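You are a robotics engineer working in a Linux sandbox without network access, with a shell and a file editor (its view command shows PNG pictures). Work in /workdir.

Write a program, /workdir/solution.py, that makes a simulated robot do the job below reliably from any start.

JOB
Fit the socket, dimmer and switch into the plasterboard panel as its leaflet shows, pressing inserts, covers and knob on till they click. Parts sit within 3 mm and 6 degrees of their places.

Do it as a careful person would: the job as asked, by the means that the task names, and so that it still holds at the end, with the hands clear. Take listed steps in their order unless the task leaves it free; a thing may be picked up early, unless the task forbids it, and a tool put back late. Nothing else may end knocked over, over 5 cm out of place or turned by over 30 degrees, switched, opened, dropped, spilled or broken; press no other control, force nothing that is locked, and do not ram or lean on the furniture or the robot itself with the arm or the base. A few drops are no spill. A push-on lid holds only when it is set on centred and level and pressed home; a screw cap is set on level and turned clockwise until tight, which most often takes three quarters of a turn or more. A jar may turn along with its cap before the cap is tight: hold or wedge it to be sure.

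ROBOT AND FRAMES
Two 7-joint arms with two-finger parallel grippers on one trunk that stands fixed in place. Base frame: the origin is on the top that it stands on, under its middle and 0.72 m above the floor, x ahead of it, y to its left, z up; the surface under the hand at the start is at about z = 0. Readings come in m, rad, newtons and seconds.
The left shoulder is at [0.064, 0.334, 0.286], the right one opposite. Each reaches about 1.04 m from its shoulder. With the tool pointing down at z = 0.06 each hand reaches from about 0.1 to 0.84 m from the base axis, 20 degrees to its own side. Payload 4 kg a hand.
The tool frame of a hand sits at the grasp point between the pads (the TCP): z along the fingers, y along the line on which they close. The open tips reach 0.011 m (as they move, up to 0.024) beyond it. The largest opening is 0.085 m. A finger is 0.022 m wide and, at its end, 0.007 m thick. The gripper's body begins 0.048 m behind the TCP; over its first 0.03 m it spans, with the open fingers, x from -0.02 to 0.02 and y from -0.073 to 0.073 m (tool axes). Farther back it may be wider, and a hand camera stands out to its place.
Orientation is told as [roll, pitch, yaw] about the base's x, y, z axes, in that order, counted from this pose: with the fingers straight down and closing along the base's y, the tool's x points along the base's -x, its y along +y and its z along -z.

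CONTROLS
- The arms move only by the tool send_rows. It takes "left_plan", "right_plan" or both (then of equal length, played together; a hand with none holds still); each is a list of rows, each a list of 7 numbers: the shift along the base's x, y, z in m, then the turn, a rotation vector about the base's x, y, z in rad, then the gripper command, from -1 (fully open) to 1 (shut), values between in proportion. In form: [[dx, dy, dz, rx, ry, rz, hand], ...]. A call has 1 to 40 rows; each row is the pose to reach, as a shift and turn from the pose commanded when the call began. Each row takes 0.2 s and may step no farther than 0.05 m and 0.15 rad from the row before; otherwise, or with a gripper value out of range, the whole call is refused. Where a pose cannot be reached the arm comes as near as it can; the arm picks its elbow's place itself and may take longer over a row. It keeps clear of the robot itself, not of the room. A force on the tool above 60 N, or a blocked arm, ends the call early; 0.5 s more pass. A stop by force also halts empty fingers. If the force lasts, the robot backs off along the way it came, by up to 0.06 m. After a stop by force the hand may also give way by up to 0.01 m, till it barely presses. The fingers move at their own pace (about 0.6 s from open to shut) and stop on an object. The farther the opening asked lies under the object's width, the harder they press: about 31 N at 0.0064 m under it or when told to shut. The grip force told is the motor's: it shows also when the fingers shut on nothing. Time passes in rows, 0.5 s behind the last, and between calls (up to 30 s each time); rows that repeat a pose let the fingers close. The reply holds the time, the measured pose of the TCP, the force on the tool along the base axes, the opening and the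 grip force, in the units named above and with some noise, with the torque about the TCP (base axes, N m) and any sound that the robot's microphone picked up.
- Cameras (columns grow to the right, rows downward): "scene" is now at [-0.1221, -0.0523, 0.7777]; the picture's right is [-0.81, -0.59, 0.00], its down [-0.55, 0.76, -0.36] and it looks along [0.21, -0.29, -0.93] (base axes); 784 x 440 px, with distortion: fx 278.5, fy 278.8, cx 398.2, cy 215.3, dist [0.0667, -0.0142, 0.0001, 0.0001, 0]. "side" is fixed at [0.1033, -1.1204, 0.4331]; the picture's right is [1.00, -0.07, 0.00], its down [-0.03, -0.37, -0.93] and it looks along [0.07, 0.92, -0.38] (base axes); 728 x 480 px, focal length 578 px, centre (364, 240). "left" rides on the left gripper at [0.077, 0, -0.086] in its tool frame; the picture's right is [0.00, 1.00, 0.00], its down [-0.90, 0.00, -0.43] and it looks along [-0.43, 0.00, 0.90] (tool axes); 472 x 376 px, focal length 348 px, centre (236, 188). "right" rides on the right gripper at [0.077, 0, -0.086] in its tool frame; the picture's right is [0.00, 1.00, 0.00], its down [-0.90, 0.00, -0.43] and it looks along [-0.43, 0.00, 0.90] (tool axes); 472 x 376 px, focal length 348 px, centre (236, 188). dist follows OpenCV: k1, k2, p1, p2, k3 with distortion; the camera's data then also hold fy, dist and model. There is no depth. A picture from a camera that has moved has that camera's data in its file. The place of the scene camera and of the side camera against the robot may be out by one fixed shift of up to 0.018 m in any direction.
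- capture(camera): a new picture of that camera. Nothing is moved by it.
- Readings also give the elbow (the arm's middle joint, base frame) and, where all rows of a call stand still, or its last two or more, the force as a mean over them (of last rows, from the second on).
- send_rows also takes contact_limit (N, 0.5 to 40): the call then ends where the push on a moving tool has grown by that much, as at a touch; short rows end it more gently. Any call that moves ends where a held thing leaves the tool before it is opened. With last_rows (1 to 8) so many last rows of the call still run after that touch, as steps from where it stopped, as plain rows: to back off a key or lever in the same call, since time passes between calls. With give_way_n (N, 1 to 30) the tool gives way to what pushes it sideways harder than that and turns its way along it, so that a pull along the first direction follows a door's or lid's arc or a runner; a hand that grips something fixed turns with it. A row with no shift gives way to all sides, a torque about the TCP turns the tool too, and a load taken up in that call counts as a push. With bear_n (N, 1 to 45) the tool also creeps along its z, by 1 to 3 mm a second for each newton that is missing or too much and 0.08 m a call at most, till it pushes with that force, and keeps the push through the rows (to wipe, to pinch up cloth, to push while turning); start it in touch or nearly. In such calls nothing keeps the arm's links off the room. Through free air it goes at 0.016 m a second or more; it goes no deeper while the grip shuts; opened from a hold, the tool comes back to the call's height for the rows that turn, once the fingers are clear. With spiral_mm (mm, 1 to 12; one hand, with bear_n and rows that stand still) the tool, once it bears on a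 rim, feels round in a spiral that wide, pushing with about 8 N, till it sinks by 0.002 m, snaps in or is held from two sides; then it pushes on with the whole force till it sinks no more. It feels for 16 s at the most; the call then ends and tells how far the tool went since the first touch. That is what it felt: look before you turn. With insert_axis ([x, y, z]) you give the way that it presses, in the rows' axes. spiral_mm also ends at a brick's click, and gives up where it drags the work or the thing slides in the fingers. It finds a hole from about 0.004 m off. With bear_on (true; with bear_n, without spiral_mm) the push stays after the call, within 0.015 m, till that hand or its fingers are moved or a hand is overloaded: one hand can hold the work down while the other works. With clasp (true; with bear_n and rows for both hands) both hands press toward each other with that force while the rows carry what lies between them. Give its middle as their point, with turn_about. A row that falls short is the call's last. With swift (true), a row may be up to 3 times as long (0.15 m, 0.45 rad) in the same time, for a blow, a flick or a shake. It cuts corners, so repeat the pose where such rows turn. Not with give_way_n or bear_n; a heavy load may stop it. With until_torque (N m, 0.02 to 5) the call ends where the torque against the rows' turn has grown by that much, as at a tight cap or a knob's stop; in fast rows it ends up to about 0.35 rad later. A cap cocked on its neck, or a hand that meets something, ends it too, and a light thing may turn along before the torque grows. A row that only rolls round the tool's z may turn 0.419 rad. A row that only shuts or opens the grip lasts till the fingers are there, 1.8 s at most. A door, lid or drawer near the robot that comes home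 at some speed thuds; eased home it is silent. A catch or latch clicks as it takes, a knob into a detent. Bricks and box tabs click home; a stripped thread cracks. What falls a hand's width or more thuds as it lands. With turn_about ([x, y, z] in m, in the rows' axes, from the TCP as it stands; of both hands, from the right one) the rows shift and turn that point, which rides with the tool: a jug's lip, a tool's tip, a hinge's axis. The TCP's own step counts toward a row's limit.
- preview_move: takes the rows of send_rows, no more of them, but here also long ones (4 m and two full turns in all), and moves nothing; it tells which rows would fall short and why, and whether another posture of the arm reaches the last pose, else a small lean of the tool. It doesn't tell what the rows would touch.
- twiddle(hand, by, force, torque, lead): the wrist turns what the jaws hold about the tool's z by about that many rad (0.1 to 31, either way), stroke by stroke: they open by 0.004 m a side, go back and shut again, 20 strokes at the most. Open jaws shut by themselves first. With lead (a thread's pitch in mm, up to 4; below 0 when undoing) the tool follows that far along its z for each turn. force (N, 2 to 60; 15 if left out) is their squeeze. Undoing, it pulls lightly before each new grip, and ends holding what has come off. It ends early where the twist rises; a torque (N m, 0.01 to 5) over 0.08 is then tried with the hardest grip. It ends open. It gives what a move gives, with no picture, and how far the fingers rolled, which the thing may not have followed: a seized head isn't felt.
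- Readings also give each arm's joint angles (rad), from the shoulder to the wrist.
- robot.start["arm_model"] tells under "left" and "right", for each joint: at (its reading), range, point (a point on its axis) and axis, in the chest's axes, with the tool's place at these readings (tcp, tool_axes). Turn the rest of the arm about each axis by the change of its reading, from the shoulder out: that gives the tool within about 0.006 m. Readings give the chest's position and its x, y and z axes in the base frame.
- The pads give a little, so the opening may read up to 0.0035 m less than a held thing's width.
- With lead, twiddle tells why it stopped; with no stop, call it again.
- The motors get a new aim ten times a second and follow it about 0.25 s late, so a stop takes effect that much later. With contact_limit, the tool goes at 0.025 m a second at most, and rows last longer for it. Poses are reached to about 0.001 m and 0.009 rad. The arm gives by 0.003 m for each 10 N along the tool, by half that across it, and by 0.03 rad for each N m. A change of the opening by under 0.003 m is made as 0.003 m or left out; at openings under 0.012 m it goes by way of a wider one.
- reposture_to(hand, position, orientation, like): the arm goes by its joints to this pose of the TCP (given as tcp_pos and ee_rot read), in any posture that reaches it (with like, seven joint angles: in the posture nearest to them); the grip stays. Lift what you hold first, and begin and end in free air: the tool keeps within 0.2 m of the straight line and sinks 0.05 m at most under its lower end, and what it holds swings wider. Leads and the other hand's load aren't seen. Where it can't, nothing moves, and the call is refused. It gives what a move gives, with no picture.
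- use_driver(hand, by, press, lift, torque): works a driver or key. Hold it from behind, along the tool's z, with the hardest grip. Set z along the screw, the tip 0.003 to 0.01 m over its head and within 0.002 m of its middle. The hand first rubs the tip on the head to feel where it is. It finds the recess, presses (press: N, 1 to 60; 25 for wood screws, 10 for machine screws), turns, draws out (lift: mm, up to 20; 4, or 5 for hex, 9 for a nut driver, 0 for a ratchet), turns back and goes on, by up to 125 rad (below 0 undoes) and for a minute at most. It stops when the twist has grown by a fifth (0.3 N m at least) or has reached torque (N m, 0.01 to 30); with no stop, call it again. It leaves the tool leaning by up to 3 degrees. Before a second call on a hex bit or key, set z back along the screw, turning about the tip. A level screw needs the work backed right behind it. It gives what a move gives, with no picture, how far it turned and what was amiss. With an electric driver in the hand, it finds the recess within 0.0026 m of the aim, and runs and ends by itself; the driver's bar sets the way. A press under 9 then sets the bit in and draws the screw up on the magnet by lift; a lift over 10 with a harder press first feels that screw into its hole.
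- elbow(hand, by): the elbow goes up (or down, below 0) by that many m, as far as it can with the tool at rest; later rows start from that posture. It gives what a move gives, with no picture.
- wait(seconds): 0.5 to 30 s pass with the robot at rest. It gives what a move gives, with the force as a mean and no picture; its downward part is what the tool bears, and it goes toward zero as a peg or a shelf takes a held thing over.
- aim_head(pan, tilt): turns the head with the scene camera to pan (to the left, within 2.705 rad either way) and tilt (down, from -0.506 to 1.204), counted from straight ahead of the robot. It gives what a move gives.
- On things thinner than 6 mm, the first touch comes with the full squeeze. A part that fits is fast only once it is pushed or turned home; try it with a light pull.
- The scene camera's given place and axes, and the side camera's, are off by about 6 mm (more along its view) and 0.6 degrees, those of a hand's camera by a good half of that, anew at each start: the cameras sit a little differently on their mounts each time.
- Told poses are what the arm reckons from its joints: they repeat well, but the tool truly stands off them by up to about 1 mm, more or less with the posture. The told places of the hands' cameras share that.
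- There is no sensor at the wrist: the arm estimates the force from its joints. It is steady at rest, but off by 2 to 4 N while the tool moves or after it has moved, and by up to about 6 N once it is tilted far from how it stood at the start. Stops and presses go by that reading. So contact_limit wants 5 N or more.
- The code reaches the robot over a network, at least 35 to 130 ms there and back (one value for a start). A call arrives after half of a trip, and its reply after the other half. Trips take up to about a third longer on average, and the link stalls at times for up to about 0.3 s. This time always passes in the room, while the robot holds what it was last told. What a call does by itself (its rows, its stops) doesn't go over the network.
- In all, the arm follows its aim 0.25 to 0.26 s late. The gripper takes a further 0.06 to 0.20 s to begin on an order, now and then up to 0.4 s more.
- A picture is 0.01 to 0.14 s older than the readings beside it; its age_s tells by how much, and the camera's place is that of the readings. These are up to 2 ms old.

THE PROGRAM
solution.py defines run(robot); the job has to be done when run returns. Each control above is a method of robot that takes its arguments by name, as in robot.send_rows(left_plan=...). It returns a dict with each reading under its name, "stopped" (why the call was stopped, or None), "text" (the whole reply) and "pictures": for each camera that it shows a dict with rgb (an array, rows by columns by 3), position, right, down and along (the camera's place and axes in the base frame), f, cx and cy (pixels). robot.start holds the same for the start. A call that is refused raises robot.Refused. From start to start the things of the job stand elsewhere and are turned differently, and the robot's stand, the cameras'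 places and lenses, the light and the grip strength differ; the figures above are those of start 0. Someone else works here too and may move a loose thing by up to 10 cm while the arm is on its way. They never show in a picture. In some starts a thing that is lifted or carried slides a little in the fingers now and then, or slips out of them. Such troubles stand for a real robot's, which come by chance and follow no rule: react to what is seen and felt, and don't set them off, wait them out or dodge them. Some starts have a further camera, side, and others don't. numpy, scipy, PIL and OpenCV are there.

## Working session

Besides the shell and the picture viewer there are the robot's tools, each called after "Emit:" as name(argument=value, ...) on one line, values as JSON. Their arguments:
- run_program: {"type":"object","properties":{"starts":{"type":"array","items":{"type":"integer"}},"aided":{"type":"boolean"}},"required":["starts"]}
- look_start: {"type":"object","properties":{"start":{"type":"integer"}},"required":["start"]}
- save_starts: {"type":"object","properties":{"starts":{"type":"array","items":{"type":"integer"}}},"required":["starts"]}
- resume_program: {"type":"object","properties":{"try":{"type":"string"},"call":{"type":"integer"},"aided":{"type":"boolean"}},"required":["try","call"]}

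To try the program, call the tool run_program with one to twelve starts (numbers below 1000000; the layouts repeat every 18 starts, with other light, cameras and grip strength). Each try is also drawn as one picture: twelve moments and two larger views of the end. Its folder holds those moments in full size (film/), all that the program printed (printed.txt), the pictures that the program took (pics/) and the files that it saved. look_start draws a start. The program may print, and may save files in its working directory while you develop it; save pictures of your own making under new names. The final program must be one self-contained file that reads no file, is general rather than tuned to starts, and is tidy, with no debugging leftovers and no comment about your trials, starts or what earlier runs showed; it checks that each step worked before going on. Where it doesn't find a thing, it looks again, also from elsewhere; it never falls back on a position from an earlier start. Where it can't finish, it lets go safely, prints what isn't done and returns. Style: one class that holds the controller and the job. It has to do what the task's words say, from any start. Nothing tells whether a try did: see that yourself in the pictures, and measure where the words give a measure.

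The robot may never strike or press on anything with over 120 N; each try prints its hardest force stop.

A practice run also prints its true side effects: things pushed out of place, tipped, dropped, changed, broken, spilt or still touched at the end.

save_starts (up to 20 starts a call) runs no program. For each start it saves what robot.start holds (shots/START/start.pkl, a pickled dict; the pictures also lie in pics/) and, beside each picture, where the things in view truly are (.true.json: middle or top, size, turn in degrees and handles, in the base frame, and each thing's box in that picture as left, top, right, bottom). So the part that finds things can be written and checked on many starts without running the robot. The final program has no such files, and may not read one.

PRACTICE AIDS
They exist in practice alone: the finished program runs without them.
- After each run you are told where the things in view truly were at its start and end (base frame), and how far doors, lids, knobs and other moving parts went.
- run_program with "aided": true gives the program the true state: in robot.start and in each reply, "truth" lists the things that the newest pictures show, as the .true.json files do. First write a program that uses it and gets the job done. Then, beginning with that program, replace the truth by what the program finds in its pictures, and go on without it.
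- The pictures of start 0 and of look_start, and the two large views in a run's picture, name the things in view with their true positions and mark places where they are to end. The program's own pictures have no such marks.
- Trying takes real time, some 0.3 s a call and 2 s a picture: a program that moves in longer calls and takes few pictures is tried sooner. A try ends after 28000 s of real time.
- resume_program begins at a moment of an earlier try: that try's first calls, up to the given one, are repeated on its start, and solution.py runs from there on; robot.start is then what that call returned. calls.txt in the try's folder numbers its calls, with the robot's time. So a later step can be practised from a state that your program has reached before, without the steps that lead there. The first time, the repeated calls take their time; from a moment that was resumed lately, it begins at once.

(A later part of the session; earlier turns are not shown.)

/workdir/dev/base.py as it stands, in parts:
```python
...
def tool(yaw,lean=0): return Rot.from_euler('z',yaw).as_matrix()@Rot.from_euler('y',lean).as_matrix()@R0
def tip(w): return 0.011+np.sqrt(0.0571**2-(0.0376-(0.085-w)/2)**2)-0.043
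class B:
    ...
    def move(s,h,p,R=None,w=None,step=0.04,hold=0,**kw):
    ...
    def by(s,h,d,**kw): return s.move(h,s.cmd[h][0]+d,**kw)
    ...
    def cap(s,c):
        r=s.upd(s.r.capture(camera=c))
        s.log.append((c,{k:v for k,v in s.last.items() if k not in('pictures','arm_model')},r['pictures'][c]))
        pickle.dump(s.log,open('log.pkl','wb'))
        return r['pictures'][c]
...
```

View /workdir/pics/b.png

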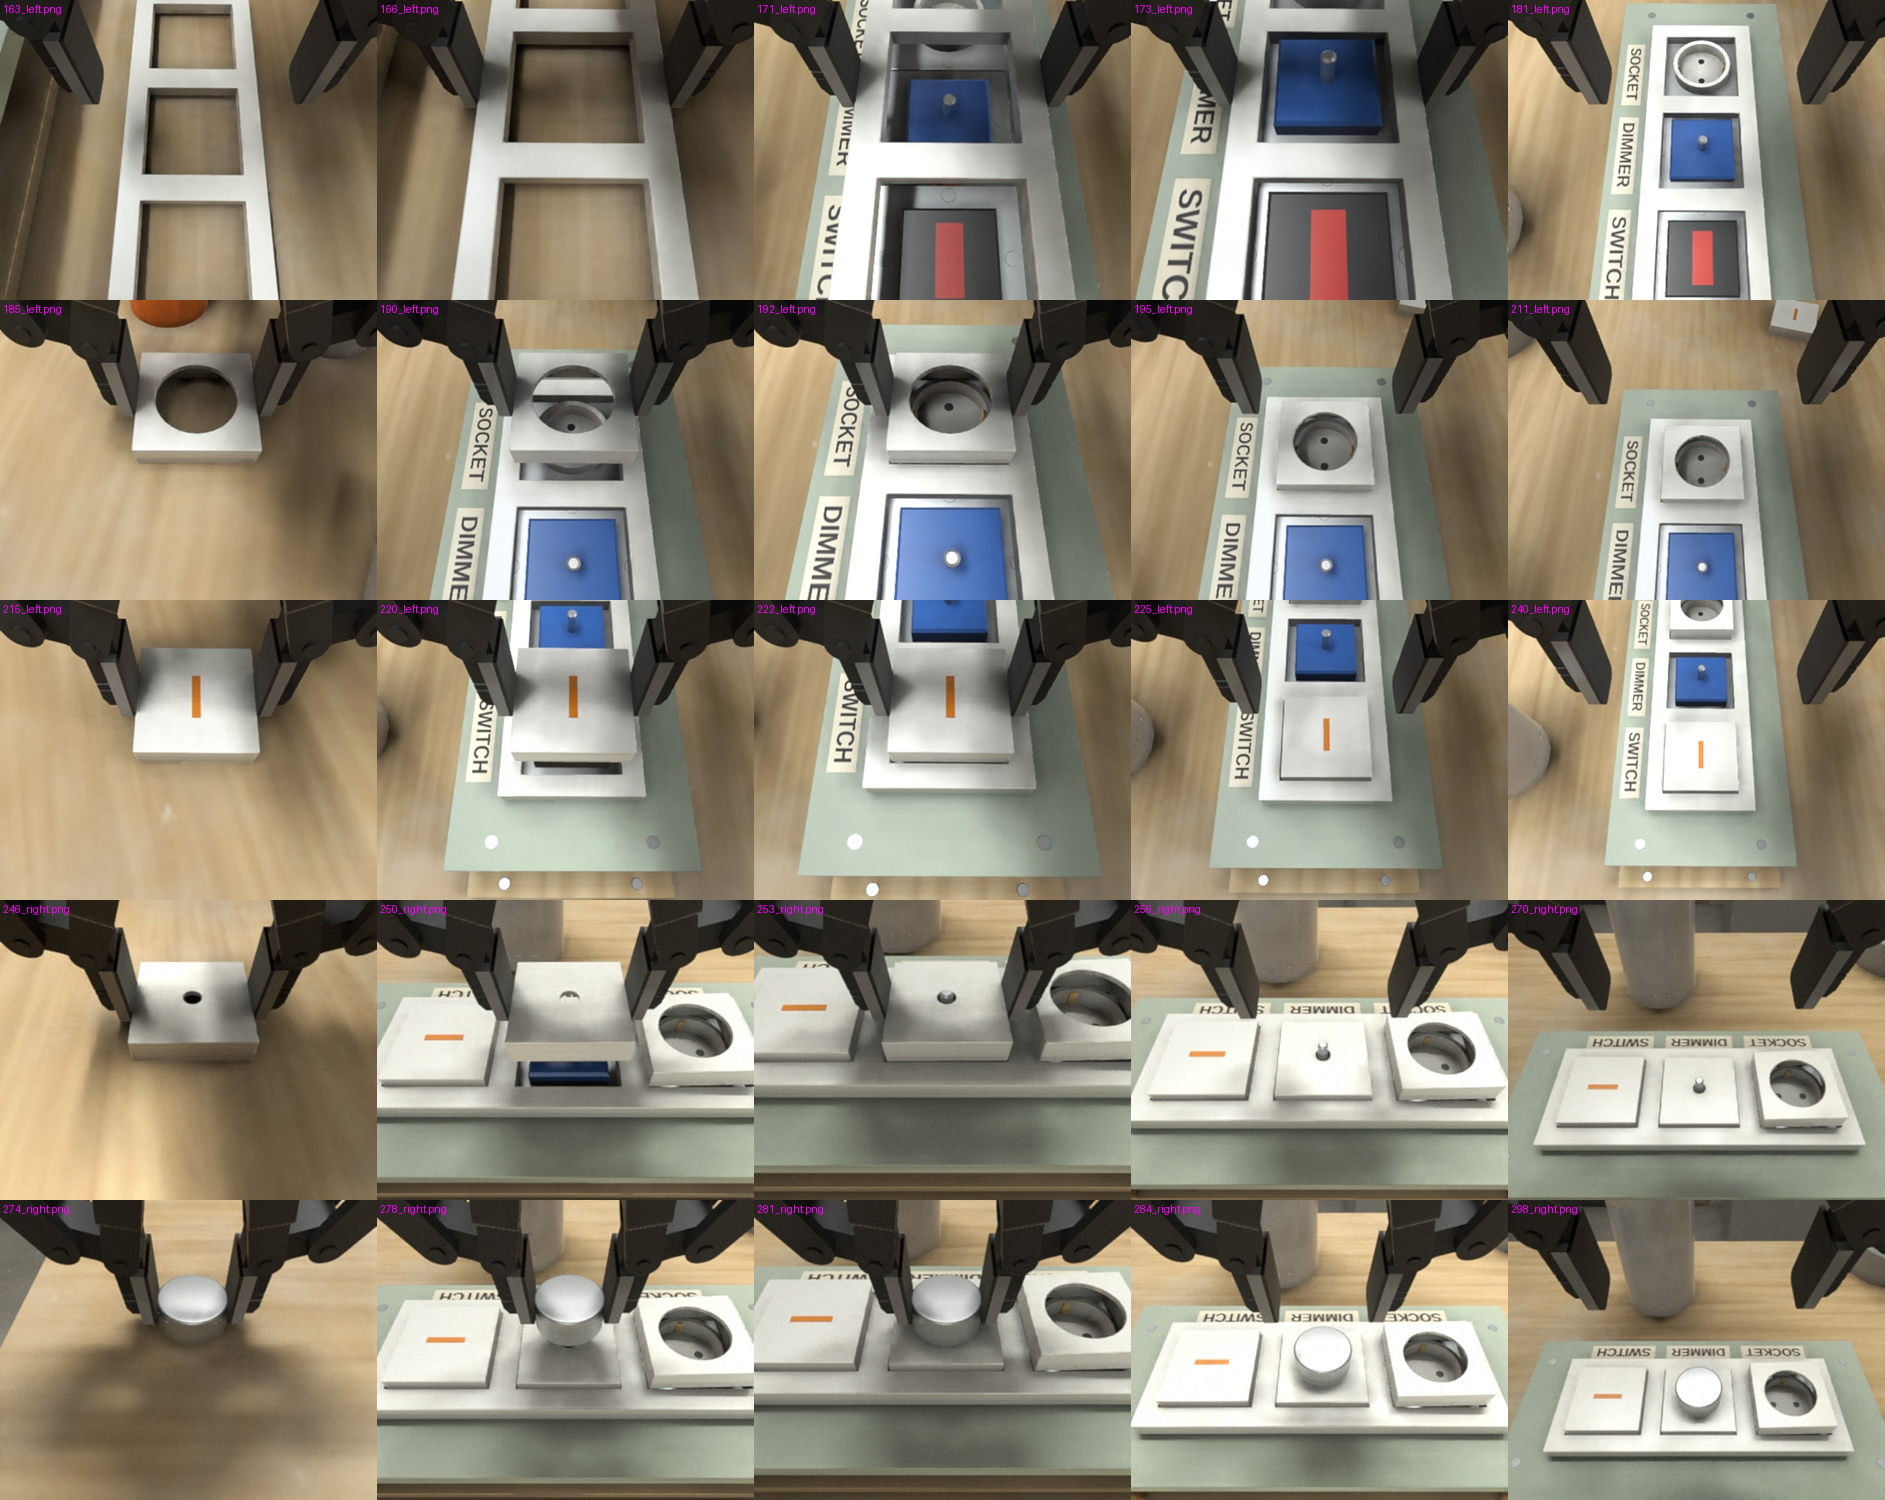

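```bash
cd /workdir; grep "^230.6" runs/010_start0/printed.txt; tail -1 runs/010_start0/calls.txt; cat dev/base.py > solution.py; cat >> solution.py <<'E'
def run(robot):
    b=B(robot); h='right'
    C=np.array([0.2598,-0.2802]); ax=np.array([0.002,-1])
    def T(n): print([(t['name'],t['centre'],t['yaw'],t['tilt']) for t in b.last['truth'] if n in t['name']])
    R=tool(np.pi,-0.15)
    def press(k,z,f,n):
        t=C+ax*0.071*(k-1)
        b.move(h,np.array([*t,0.12])-R[:,2]*tip(0),R,w=0,hold=1)
        b.move(h,np.array([*t,z+0.008])-R[:,2]*tip(0),R)
        b.by(h,[0,0,-0.02],step=0.003,contact_limit=6)
        for ff in f:
            r=b.by(h,[0,0,0],bear_n=ff,hold=6,insert_axis=[0,0,-1])
            if 'heard' in r: print(r['heard'])
        b.move(h,np.array([*t,0.12])-R[:,2]*tip(0),R)
        b.cap(h); T(n)
    press(1,0.091,(25,35,45),'knob')
    press(2,0.075,(15,25,35),'rocker')
    press(1,0.091,(25,35,45),'knob')
E
```

```text
230.6 move left [ 0.2592 -0.2086  0.1696] err [ -0.5   0.6 -12.5] [-5. -4.  3.] F [-0.6, 1.0, -0.7] w 0.0399 0.1 ['stopped in row 3 (left hand): the held thing left the tool; the commanded pose is now the measured one']
259 342.4 s capture
```

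Emit:
resume_program(try="010_start0", call=259, aided=true)

```text
start 0: the program ran to its end; ended at 374 s after 24 calls; force stops 0; side effects: none; picture: runs/011_start0/film.png
truly, at the start (base frame, m): wall box middle [0.18, -0.077, 0.024], turned -109.0 degrees; wall box middle [0.313, -0.076, 0.024], turned -74.0 degrees; wall box middle [0.496, -0.101, 0.024], turned -74.0 degrees; triple frame middle [0.42, -0.278, 0.006], turned -90.0 degrees; socket insert middle [0.442, -0.521, 0.02], turned -82.0 degrees; dimmer insert middle [0.194, -0.488, 0.028], turned -86.0 degrees; switch insert middle [0.336, -0.509, 0.02], turned -104.0 degrees; socket cover middle [0.272, 0.079, 0.007], turned -79.0 degrees; dimmer cover middle [0.109, -0.565, 0.007], turned -94.0 degrees; switch rocker middle [0.382, 0.022, 0.007], turned -106.0 degrees; dimmer knob middle [0.321, -0.637, 0.008], turned -76.0 degrees; worn stator middle [0.34, 0.155, 0.05], turned -90.0 degrees; panel leaflet middle [0.662, -0.22, 0.133], turned -91.0 degrees; wing nut middle [0.43, 0.17, 0.012], turned -120.0 degrees; new stator middle [0.24, 0.16, 0.05], turned -90.0 degrees
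truly, at the end (base frame, m): triple frame middle [0.26, -0.28, 0.062], turned -90.0 degrees; socket insert middle [0.26, -0.209, 0.05], turned -90.0 degrees; socket cover middle [0.261, -0.21, 0.076], turned -90.0 degrees; dimmer cover middle [0.26, -0.28, 0.066], turned 0.0 degrees; switch rocker middle [0.26, -0.351, 0.066], turned -90.0 degrees; dimmer knob middle [0.26, -0.28, 0.083], turned -76.0 degrees; worn stator middle [0.34, 0.155, 0.05], turned -90.0 degrees; new stator middle [0.24, 0.16, 0.05], turned -90.0 degrees; wing nut middle [0.43, 0.17, 0.012], turned -120.0 degrees; wing nut middle [0.43, 0.245, 0.012], turned -70.0 degrees; outlet flange middle [0.405, 0.375, 0.027], turned -87.0 degrees; panel leaflet middle [0.662, -0.22, 0.133], turned -91.0 degrees; pump leaflet middle [0.649, 0.335, 0.133], turned -90.0 degrees
653 -0.2807  0.1141] err [ 1.8 -0.5 -1.5] [ -4. -12.   2.] F [-4.3, -2.5, 24.6] w 0.0 21.0 
350.3 move right [ 0.2652 -0.2807  0.1139] err [ 1.7 -0.5 -0.2] [ -3. -16.   2.] F [-6.1, -2.6, 36.9] w 0.0 21.0 
352.4 move right [ 0.265  -0.2807  0.1138] err [ 1.5 -0.5 -0.1] [ -4. -17.   2.] F [-7.0, -2.7, 43.0] w 0.0 21.1 
353.3 move right [ 0.264  -0.2798  0.1299] err [  0.5   0.4 -14.7] [-2. -7.  2.] F [-2.3, -0.1, -0.3] w 0.0 22.0 
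[('dimmer knob', [0.26, -0.28, 0.083], -76.0, 0)]
354.6 move right [ 0.2637 -0.3521  0.1298] err [  0.   -0.9 -14.8] [-2. -3. -0.] F [-2.8, 1.3, -0.1] w 0.0 22.7 
355.5 move right [ 0.2645 -0.3518  0.0979] err [ 0.8 -0.6 -9.7] [-2. -5.  2.] F [-3.1, -0.9, 15.6] w 0.0 21.1 ['heard: snap']
356.5 move right [ 0.2645 -0.3517  0.0983] err [ 0.8 -0.5 10.7] [ -3. -10.   1.] F [-2.9, 0.0, 3.6] w 0.0 20.8 ["stopped in row 2 (right hand): the force on the tool changed by as much as was asked; the commanded pose now lies on the row's line, as far along as the tool got"]
358.6 move right [ 0.2647 -0.3517  0.0979] err [ 1.  -0.5 -0.4] [-5. -2.  1.] F [-4.4, -2.7, 16.4] w 0.0 20.9 
360.6 move right [ 0.2647 -0.3517  0.0978] err [ 1.  -0.5 -0.1] [-5. -4. -1.] F [-5.7, -2.7, 25.4] w 0.0 20.8 
362.6 move right [ 0.2646 -0.3517  0.0977] err [ 0.9 -0.5 -0.1] [-5. -5. -1.] F [-6.9, -2.7, 34.5] w 0.0 21.4 
363.7 move right [ 0.2638 -0.3514  0.1329] err [  0.1  -0.2 -11.7] [-2. -0.  1.] F [-1.4, 0.5, -0.4] w 0.0 23.2 
[('switch rocker', [0.26, -0.351, 0.066], -90.0, 0)]
365.0 move right [ 0.263  -0.2805  0.1326] err [ -0.5  -0.3 -12. ] [-3.  3.  2.] F [-1.7, -0.5, 0.4] w 0.0 22.7 
365.9 move right [ 0.2646 -0.28    0.1144] err [ 1.1  0.2 -9.2] [-1. -0.  2.] F [-0.8, 0.7, 7.3] w 0.0 21.0 
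366.9 move right [ 0.2645 -0.2803  0.1155] err [ 1.  -0.1 11.9] [-1. -4.  2.] F [-2.2, -0.2, 5.0] w 0.0 20.8 ["stopped in row 2 (right hand): the force on the tool changed by as much as was asked; the commanded pose now lies on the row's line, as far along as the tool got"]
369.0 move right [ 0.2647 -0.28    0.1141] err [ 1.2  0.2 -1.4] [  0. -11.   2.] F [-4.8, 0.2, 24.4] w 0.0 20.9 
371.0 move right [ 0.2642 -0.28    0.1139] err [ 0.7  0.2 -0.2] [  0. -12.   4.] F [-6.6, -0.1, 36.4] w 0.0 20.9 
373.1 move right [ 0.264  -0.2799  0.1137] err [ 0.5  0.3 -0.2] [  0. -16.   4.] F [-7.8, -0.2, 45.2] w 0.0 21.4 
373.9 move right [ 0.2637 -0.2807  0.1296] err [  0.2  -0.5 -15. ] [ 0. -5.  2.] F [-1.9, 0.5, -0.7] w 0.0 22.9 
[('dimmer knob', [0.26, -0.28, 0.083], -76.0, 0)]
```

```bash
cd /workdir; ls; ls dev runs; cat dev/base.py; cat dev/vis.py; cat solution.py | tail -60
```

```text
dev
pics
runs
shots
solution.py
start0
tab.py
tab2.py
dev:
ba.py
ba2.py
base.py
last.sh
mont.py
vis.py

runs:
002_start1
003_start17
005_start0
006_start0
007_start0
008_start0
009_start0
010_start0
011_start0
import numpy as np, cv2, time, os, pickle
from scipy.spatial.transform import Rotation as Rot
np.set_printoptions(precision=4,suppress=True,linewidth=200)
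R0=np.diag([-1.,1.,-1.])
def rot(rpy): return Rot.from_euler('xyz',rpy).as_matrix()@R0
def tool(yaw,lean=0): return Rot.from_euler('z',yaw).as_matrix()@Rot.from_euler('y',lean).as_matrix()@R0
def tip(w): return 0.011+np.sqrt(0.0571**2-(0.0376-(0.085-w)/2)**2)-0.043
class B:
    def __init__(s,robot):
        s.r=robot; s.last=robot.start; s.grip={'left':-1,'right':-1}; s.cmd={h:s.pose(h) for h in s.grip}; s.log=[]
    def pose(s,h): return np.array(s.last[h+'_tcp_pos']), rot(s.last[h+'_ee_rot'])
    def upd(s,r):
        s.last={**s.last,**r}
        return r
    def say(s,h,tag,r,p=None,R=None):
        p1,R1=s.pose(h)
        ex=[l for l in r['text'].split('\n') if not l.startswith(('left','right','chest','head','time'))]
        e='' if p is None else f'err {np.round((p1-p)*1000,1)} {np.round(Rot.from_matrix(R1@R.T).as_rotvec()*1000)}'
        print(f"{s.last['time']:.1f}",tag,h,p1,e,'F',s.last[h+'_ft_force'],'w',s.last[h+'_opening'],s.last[h+'_finger_force'],ex or '')
    def move(s,h,p,R=None,w=None,step=0.04,hold=0,**kw):
        p0,Ra=s.cmd[h]; p=np.array(p,float)
        if R is None: R=Ra
        if w is not None: s.grip[h]=float(np.clip(1-2*w/0.085,-1,1))
        d=p-p0; v=Rot.from_matrix(R@Ra.T).as_rotvec()
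        n=int(max(1,np.ceil(np.linalg.norm(d)/step),np.ceil(np.linalg.norm(v)/0.13)))
        rows=[list(map(float,[*(d*k/n),*(v*k/n),s.grip[h]])) for k in range(1,n+1)]
        rows+=rows[-1:]*hold
        r=s.upd(s.r.send_rows(**{h+'_plan':rows},**kw))
        s.cmd[h]=(p,R)
        if r['stopped'] or 'bear_n' in kw: s.cmd[h]=(np.array([p[0],p[1],s.pose(h)[0][2]]) if 'spiral_mm' not in kw else s.pose(h)[0],R)
        s.say(h,'move',r,p,R)
        return r
    def by(s,h,d,**kw): return s.move(h,s.cmd[h][0]+d,**kw)
    def settle(s,h,n=2):
        p,R=s.cmd[h]
        for i in range(n):
            s.cmd[h]=s.pose(h); s.move(h,p,R,hold=1)
    def cap(s,c):
        r=s.upd(s.r.capture(camera=c))
        s.log.append((c,{k:v for k,v in s.last.items() if k not in('pictures','arm_model')},r['pictures'][c]))
        pickle.dump(s.log,open('log.pkl','wb'))
        return r['pictures'][c]
    def truth(s,name): return [(t['centre'],t['yaw'],t['tilt']) for t in s.last['truth'] if t['name']==name]
import numpy as np, cv2, json, pickle
from PIL import Image
from scipy.spatial.transform import Rotation as Rot
R0=np.diag([-1.,1.,-1.])
def rot(rpy): return Rot.from_euler('xyz',rpy).as_matrix()@R0
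def load(f):
    d=json.load(open(f.replace('.png','.json'))); d['rgb']=np.array(Image.open(f).convert('RGB')); return d
def proj(p,X,R=None,c=None):
    if R is None: R=np.array([p['right'],p['down'],p['along']]).T; c=np.array(p['position'])
    q=(X-c)@R; x=q[...,0]/q[...,2]; y=q[...,1]/q[...,2]
    if 'dist' in p:
        k1,k2,p1,p2,k3=p['dist']; r=x*x+y*y; g=1+r*(k1+r*(k2+r*k3))
        x,y=x*g+2*p1*x*y+p2*(r+2*x*x),y*g+p1*(r+2*y*y)+2*p2*x*y
    return np.stack([p['f']*x+p['cx']-.5,p.get('fy',p['f'])*y+p['cy']-.5],-1)
def top(p,c,z,half,res,yaw=0,R=None,cc=None):
    u=np.arange(-half[0],half[0],res); v=np.arange(half[1],-half[1],-res)
    U,V=np.meshgrid(u,v)
    X=np.stack([c[0]+U*np.cos(yaw)-V*np.sin(yaw),c[1]+U*np.sin(yaw)+V*np.cos(yaw),U*0+z],-1)
    m=proj(p,X,R,cc).astype(np.float32)
    return cv2.remap(p['rgb'],m[...,0],m[...,1],cv2.INTER_CUBIC)
from scipy.optimize import least_squares
def poly(pts,z,step=0.004,trim=0.002):
    pts=np.array(pts,float); P=[];T=[]
    for a,b in zip(pts,np.roll(pts,-1,0)):
        L=np.linalg.norm(b-a); n=max(2,int(L/step))
        for t in np.linspace(trim/L,1-trim/L,n):
            P.append([*(a+(b-a)*t),z]); T.append([*((b-a)/L),0])
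    return np.array(P),np.array(T)
def rect(cx,cy,w,h,z,n=(20,10)):
    P=[];T=[]
    c=np.array([[-1,-1],[1,-1],[1,1],[-1,1]])*[w/2,h/2]+[cx,cy]
    for k,(a,b) in enumerate(zip(c,np.roll(c,-1,0))):
        m=n[k%2]
        for t in (np.arange(m)+1)/(m+1):
            P.append([*(a+(b-a)*t),z]); T.append([*((b-a)/np.linalg.norm(b-a)),0])
    return np.array(P),np.array(T)
def circ(cx,cy,d,z,n=48):
    a=(np.arange(n)+.5)*2*np.pi/n
    return np.stack([cx+d/2*np.cos(a),cy+d/2*np.sin(a),a*0+z],1),np.stack([-np.sin(a),np.cos(a),a*0],1)
def cat(l): return np.vstack([a for a,b in l]),np.vstack([b for a,b in l])
def feat(p):
    if 'F' not in p:
        I=cv2.GaussianBlur(p['rgb'].astype(np.float32),(0,0),0.7)
        L=I.mean(2)
        p['F']=np.dstack([L,2*(I[...,0]-I[...,2])*150/(L+40),3*(2*I[...,1]-I[...,0]-I[...,2])*150/(L+40)/2]).astype(np.float32)
    return p['F']
def measure(p,uv,nrm,reach):
    F=feat(p); s=np.arange(-reach-1,reach+1.01,0.25)
    t=np.stack([-nrm[:,1],nrm[:,0]],1)
    prof=0
    for o in (-1.5,0,1.5):
        m=(uv[:,None]+o*t[:,None]+s[None,:,None]*nrm[:,None]).astype(np.float32)
        prof=prof+cv2.remap(F,m[...,0],m[...,1],cv2.INTER_CUBIC,borderMode=cv2.BORDER_REPLICATE)/3
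    g=np.linalg.norm(prof[:,6:]-prof[:,:-6],axis=2); ss=s[3:-3]
    pk=(g[:,1:-1]>g[:,:-2])&(g[:,1:-1]>=g[:,2:])
    sc=np.where(pk,np.minimum(g[:,1:-1],40)*np.exp(-.5*(ss[1:-1]/reach)**2),0)
    k=sc.argmax(1)+1; i=np.arange(len(k))
    a,b,c=g[i,k-1],g[i,k],g[i,k+1]
    d=ss[k]+0.25*0.5*(a-c)/np.minimum(a-2*b+c,-1e-6)
    H,W=F.shape[:2]
    ok=(sc.max(1)>6)&(uv[:,0]>3)&(uv[:,0]<W-4)&(uv[:,1]>3)&(uv[:,1]<H-4)
    return d,ok,b
def draw(p,uv,sc=3,col=(255,0,255),im=None):
    if im is None: im=cv2.resize(p['rgb'],None,fx=sc,fy=sc,interpolation=cv2.INTER_CUBIC)
    for u in uv:
        if np.all(np.abs(u)<2000): cv2.circle(im,tuple(np.round(((u+.5)*sc-.5)*16).astype(int)),20,col,-1,cv2.LINE_AA,4)
    return im
from scipy.spatial.transform import Rotation as Rot
np.set_printoptions(precision=4,suppress=True,linewidth=200)
R0=np.diag([-1.,1.,-1.])
def rot(rpy): return Rot.from_euler('xyz',rpy).as_matrix()@R0
def tool(yaw,lean=0): return Rot.from_euler('z',yaw).as_matrix()@Rot.from_euler('y',lean).as_matrix()@R0
def tip(w): return 0.011+np.sqrt(0.0571**2-(0.0376-(0.085-w)/2)**2)-0.043
class B:
    def __init__(s,robot):
        s.r=robot; s.last=robot.start; s.grip={'left':-1,'right':-1}; s.cmd={h:s.pose(h) for h in s.grip}; s.log=[]
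    def pose(s,h): return np.array(s.last[h+'_tcp_pos']), rot(s.last[h+'_ee_rot'])
    def upd(s,r):
        s.last={**s.last,**r}
        return r
    def say(s,h,tag,r,p=None,R=None):
        p1,R1=s.pose(h)
        ex=[l for l in r['text'].split('\n') if not l.startswith(('left','right','chest','head','time'))]
        e='' if p is None else f'err {np.round((p1-p)*1000,1)} {np.round(Rot.from_matrix(R1@R.T).as_rotvec()*1000)}'
        print(f"{s.last['time']:.1f}",tag,h,p1,e,'F',s.last[h+'_ft_force'],'w',s.last[h+'_opening'],s.last[h+'_finger_force'],ex or '')
    def move(s,h,p,R=None,w=None,step=0.04,hold=0,**kw):
        p0,Ra=s.cmd[h]; p=np.array(p,float)
        if R is None: R=Ra
        if w is not None: s.grip[h]=float(np.clip(1-2*w/0.085,-1,1))
        d=p-p0; v=Rot.from_matrix(R@Ra.T).as_rotvec()
        n=int(max(1,np.ceil(np.linalg.norm(d)/step),np.ceil(np.linalg.norm(v)/0.13)))
        rows=[list(map(float,[*(d*k/n),*(v*k/n),s.grip[h]])) for k in range(1,n+1)]
        rows+=rows[-1:]*hold
        r=s.upd(s.r.send_rows(**{h+'_plan':rows},**kw))
        s.cmd[h]=(p,R)
        if r['stopped'] or 'bear_n' in kw: s.cmd[h]=(np.array([p[0],p[1],s.pose(h)[0][2]]) if 'spiral_mm' not in kw else s.pose(h)[0],R)
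        s.say(h,'move',r,p,R)
        return r
    def by(s,h,d,**kw): return s.move(h,s.cmd[h][0]+d,**kw)
    def settle(s,h,n=2):
        p,R=s.cmd[h]
        for i in range(n):
            s.cmd[h]=s.pose(h); s.move(h,p,R,hold=1)
    def cap(s,c):
        r=s.upd(s.r.capture(camera=c))
        s.log.append((c,{k:v for k,v in s.last.items() if k not in('pictures','arm_model')},r['pictures'][c]))
        pickle.dump(s.log,open('log.pkl','wb'))
        return r['pictures'][c]
    def truth(s,name): return [(t['centre'],t['yaw'],t['tilt']) for t in s.last['truth'] if t['name']==name]
def run(robot):
    b=B(robot); h='right'
    C=np.array([0.2598,-0.2802]); ax=np.array([0.002,-1])
    def T(n): print([(t['name'],t['centre'],t['yaw'],t['tilt']) for t in b.last['truth'] if n in t['name']])
    R=tool(np.pi,-0.15)
    def press(k,z,f,n):
        t=C+ax*0.071*(k-1)
        b.move(h,np.array([*t,0.12])-R[:,2]*tip(0),R,w=0,hold=1)
        b.move(h,np.array([*t,z+0.008])-R[:,2]*tip(0),R)
        b.by(h,[0,0,-0.02],step=0.003,contact_limit=6)
        for ff in f:
            r=b.by(h,[0,0,0],bear_n=ff,hold=6,insert_axis=[0,0,-1])
            if 'heard' in r: print(r['heard'])
        b.move(h,np.array([*t,0.12])-R[:,2]*tip(0),R)
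        b.cap(h); T(n)
    press(1,0.091,(25,35,45),'knob')
    press(2,0.075,(15,25,35),'rocker')
    press(1,0.091,(25,35,45),'knob')
```

```bash
cd /workdir; cat runs/011_start0/printed.txt | cut -c1-260 | tail -70; tail -30 runs/011_start0/calls.txt | cut -c1-200; cat shots/0/pics/000_scene.true.json | head -c 5000
```

```text
343.6 move right [ 0.2633 -0.2809  0.1445] err [-0.2 -0.7 -0.1] [-1. -3.  2.] F [-1.6, -0.4, 0.8] w 0.0 22.6 
344.5 move right [ 0.2638 -0.2808  0.124 ] err [ 0.3 -0.6  0.4] [-1. -2.  2.] F [-2.3, 0.4, 1.3] w 0.0 22.9 
346.2 move right [ 0.2652 -0.281   0.1156] err [ 1.7 -0.8 12. ] [-1. -5. -0.] F [-1.6, -1.3, 3.9] w 0.0 21.3 ["stopped in row 6 (right hand): the force on the tool changed by as much as was asked; the commanded pose now lies on the row's line, as far along as 
348.3 move right [ 0.2653 -0.2807  0.1141] err [ 1.8 -0.5 -1.5] [ -4. -12.   2.] F [-4.3, -2.5, 24.6] w 0.0 21.0 
350.3 move right [ 0.2652 -0.2807  0.1139] err [ 1.7 -0.5 -0.2] [ -3. -16.   2.] F [-6.1, -2.6, 36.9] w 0.0 21.0 
352.4 move right [ 0.265  -0.2807  0.1138] err [ 1.5 -0.5 -0.1] [ -4. -17.   2.] F [-7.0, -2.7, 43.0] w 0.0 21.1 
353.3 move right [ 0.264  -0.2798  0.1299] err [  0.5   0.4 -14.7] [-2. -7.  2.] F [-2.3, -0.1, -0.3] w 0.0 22.0 
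[('dimmer knob', [0.26, -0.28, 0.083], -76.0, 0)]
354.6 move right [ 0.2637 -0.3521  0.1298] err [  0.   -0.9 -14.8] [-2. -3. -0.] F [-2.8, 1.3, -0.1] w 0.0 22.7 
355.5 move right [ 0.2645 -0.3518  0.0979] err [ 0.8 -0.6 -9.7] [-2. -5.  2.] F [-3.1, -0.9, 15.6] w 0.0 21.1 ['heard: snap']
356.5 move right [ 0.2645 -0.3517  0.0983] err [ 0.8 -0.5 10.7] [ -3. -10.   1.] F [-2.9, 0.0, 3.6] w 0.0 20.8 ["stopped in row 2 (right hand): the force on the tool changed by as much as was asked; the commanded pose now lies on the row's line, as far along a
358.6 move right [ 0.2647 -0.3517  0.0979] err [ 1.  -0.5 -0.4] [-5. -2.  1.] F [-4.4, -2.7, 16.4] w 0.0 20.9 
360.6 move right [ 0.2647 -0.3517  0.0978] err [ 1.  -0.5 -0.1] [-5. -4. -1.] F [-5.7, -2.7, 25.4] w 0.0 20.8 
362.6 move right [ 0.2646 -0.3517  0.0977] err [ 0.9 -0.5 -0.1] [-5. -5. -1.] F [-6.9, -2.7, 34.5] w 0.0 21.4 
363.7 move right [ 0.2638 -0.3514  0.1329] err [  0.1  -0.2 -11.7] [-2. -0.  1.] F [-1.4, 0.5, -0.4] w 0.0 23.2 
[('switch rocker', [0.26, -0.351, 0.066], -90.0, 0)]
365.0 move right [ 0.263  -0.2805  0.1326] err [ -0.5  -0.3 -12. ] [-3.  3.  2.] F [-1.7, -0.5, 0.4] w 0.0 22.7 
365.9 move right [ 0.2646 -0.28    0.1144] err [ 1.1  0.2 -9.2] [-1. -0.  2.] F [-0.8, 0.7, 7.3] w 0.0 21.0 
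366.9 move right [ 0.2645 -0.2803  0.1155] err [ 1.  -0.1 11.9] [-1. -4.  2.] F [-2.2, -0.2, 5.0] w 0.0 20.8 ["stopped in row 2 (right hand): the force on the tool changed by as much as was asked; the commanded pose now lies on the row's line, as far along as 
369.0 move right [ 0.2647 -0.28    0.1141] err [ 1.2  0.2 -1.4] [  0. -11.   2.] F [-4.8, 0.2, 24.4] w 0.0 20.9 
371.0 move right [ 0.2642 -0.28    0.1139] err [ 0.7  0.2 -0.2] [  0. -12.   4.] F [-6.6, -0.1, 36.4] w 0.0 20.9 
373.1 move right [ 0.264  -0.2799  0.1137] err [ 0.5  0.3 -0.2] [  0. -16.   4.] F [-7.8, -0.2, 45.2] w 0.0 21.4 
373.9 move right [ 0.2637 -0.2807  0.1296] err [  0.2  -0.5 -15. ] [ 0. -5.  2.] F [-1.9, 0.5, -0.7] w 0.0 22.9 
[('dimmer knob', [0.26, -0.28, 0.083], -76.0, 0)]
254 337.8 s send_rows
255 339.2 s send_rows
256 340.4 s send_rows
257 342.1 s send_rows
258 342.2 s capture
259 342.4 s capture
260 343.6 s send_rows
261 344.5 s send_rows
262 346.2 s send_rows
263 348.3 s send_rows
264 350.3 s send_rows
265 352.4 s send_rows
266 353.3 s send_rows
267 353.4 s capture
268 354.6 s send_rows
269 355.5 s send_rows
270 356.5 s send_rows
271 358.6 s send_rows
272 360.6 s send_rows
273 362.6 s send_rows
274 363.7 s send_rows
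275 363.8 s capture
276 365.0 s send_rows
277 365.9 s send_rows
278 366.9 s send_rows
279 369.0 s send_rows
280 371.0 s send_rows
281 373.1 s send_rows
282 373.9 s send_rows
283 374.0 s capture
{"time_s": 0.0, "things": [{"name": "wall box", "centre": [0.18, -0.077, 0.024], "size": [0.067, 0.067, 0.047], "yaw": -109.0, "tilt": 0, "foot_top_z": [0.0, 0.047], "box": [297, 237, 328, 266]}, {"name": "wall box", "centre": [0.313, -0.076, 0.024], "size": [0.067, 0.067, 0.047], "yaw": -74.0, "tilt": 0, "foot_top_z": [0.0, 0.047], "box": [260, 210, 292, 239]}, {"name": "wall box", "centre": [0.496, -0.101, 0.024], "size": [0.067, 0.067, 0.047], "yaw": -74.0, "tilt": 0, "foot_top_z": [0.0, 0.047], "box": [219, 168, 253, 197]}, {"name": "triple frame", "centre": [0.42, -0.278, 0.006], "size": [0.223, 0.081, 0.012], "yaw": -90.0, "tilt": 0, "foot_top_z": [0.0, 0.012], "box": [265, 127, 336, 192]}, {"name": "socket insert", "centre": [0.442, -0.521, 0.02], "size": [0.07, 0.07, 0.04], "yaw": -82.0, "tilt": 0, "foot_top_z": [0.0, 0.04], "box": [330, 89, 360, 112]}, {"name": "dimmer insert", "centre": [0.194, -0.488, 0.028], "size": [0.07, 0.07, 0.055], "yaw": -86.0, "tilt": 0, "foot_top_z": [0.0, 0.055]}, {"name": "switch insert", "centre": [0.336, -0.509, 0.02], "size": [0.07, 0.07, 0.04], "yaw": -104.0, "tilt": 0, "foot_top_z": [0.0, 0.04], "box": [353, 106, 383, 131]}, {"name": "socket cover", "centre": [0.272, 0.079, 0.007], "size": [0.055, 0.055, 0.014], "yaw": -79.0, "tilt": 0, "foot_top_z": [0.0, 0.014], "box": [230, 266, 264, 295]}, {"name": "dimmer cover", "centre": [0.109, -0.565, 0.007], "size": [0.055, 0.055, 0.014], "yaw": -94.0, "tilt": 0, "foot_top_z": [0.0, 0.014], "box": [439, 139, 447, 154]}, {"name": "switch rocker", "centre": [0.382, 0.022, 0.007], "size": [0.055,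 0.055, 0.014], "yaw": -106.0, "tilt": 0, "foot_top_z": [0.0, 0.014], "box": [220, 226, 251, 254]}, {"name": "dimmer knob", "centre": [0.321, -0.637, 0.008], "size": [0.035, 0.035, 0.016], "yaw": -76.0, "tilt": 0, "foot_top_z": [0.0, 0.016], "box": [390, 95, 401, 106]}, {"name": "worn stator", "centre": [0.34, 0.155, 0.05], "size": [0.05, 0.05, 0.1], "yaw": -90.0, "tilt": 0, "foot_top_z": [0.0, 0.1], "box": [165, 274, 218, 301]}, {"name": "panel leaflet", "centre": [0.662, -0.22, 0.133], "size": [0.42, 0.193, 0.265], "yaw": -91.0, "tilt": 0, "foot_top_z": [0.0, 0.265], "box": [80, -4, 302, 196]}, {"name": "wing nut", "centre": [0.43, 0.17, 0.012], "size": [0.039, 0.017, 0.023], "yaw": -120.0, "tilt": 0, "foot_top_z": [0.0, 0.023], "box": [165, 269, 184, 278]}, {"name": "new stator", "centre": [0.24, 0.16, 0.05], "size": [0.05, 0.05, 0.1], "yaw": -90.0, "tilt": 0, "foot_top_z": [0.0, 0.1], "box": [194, 302, 243, 328]}]}
```

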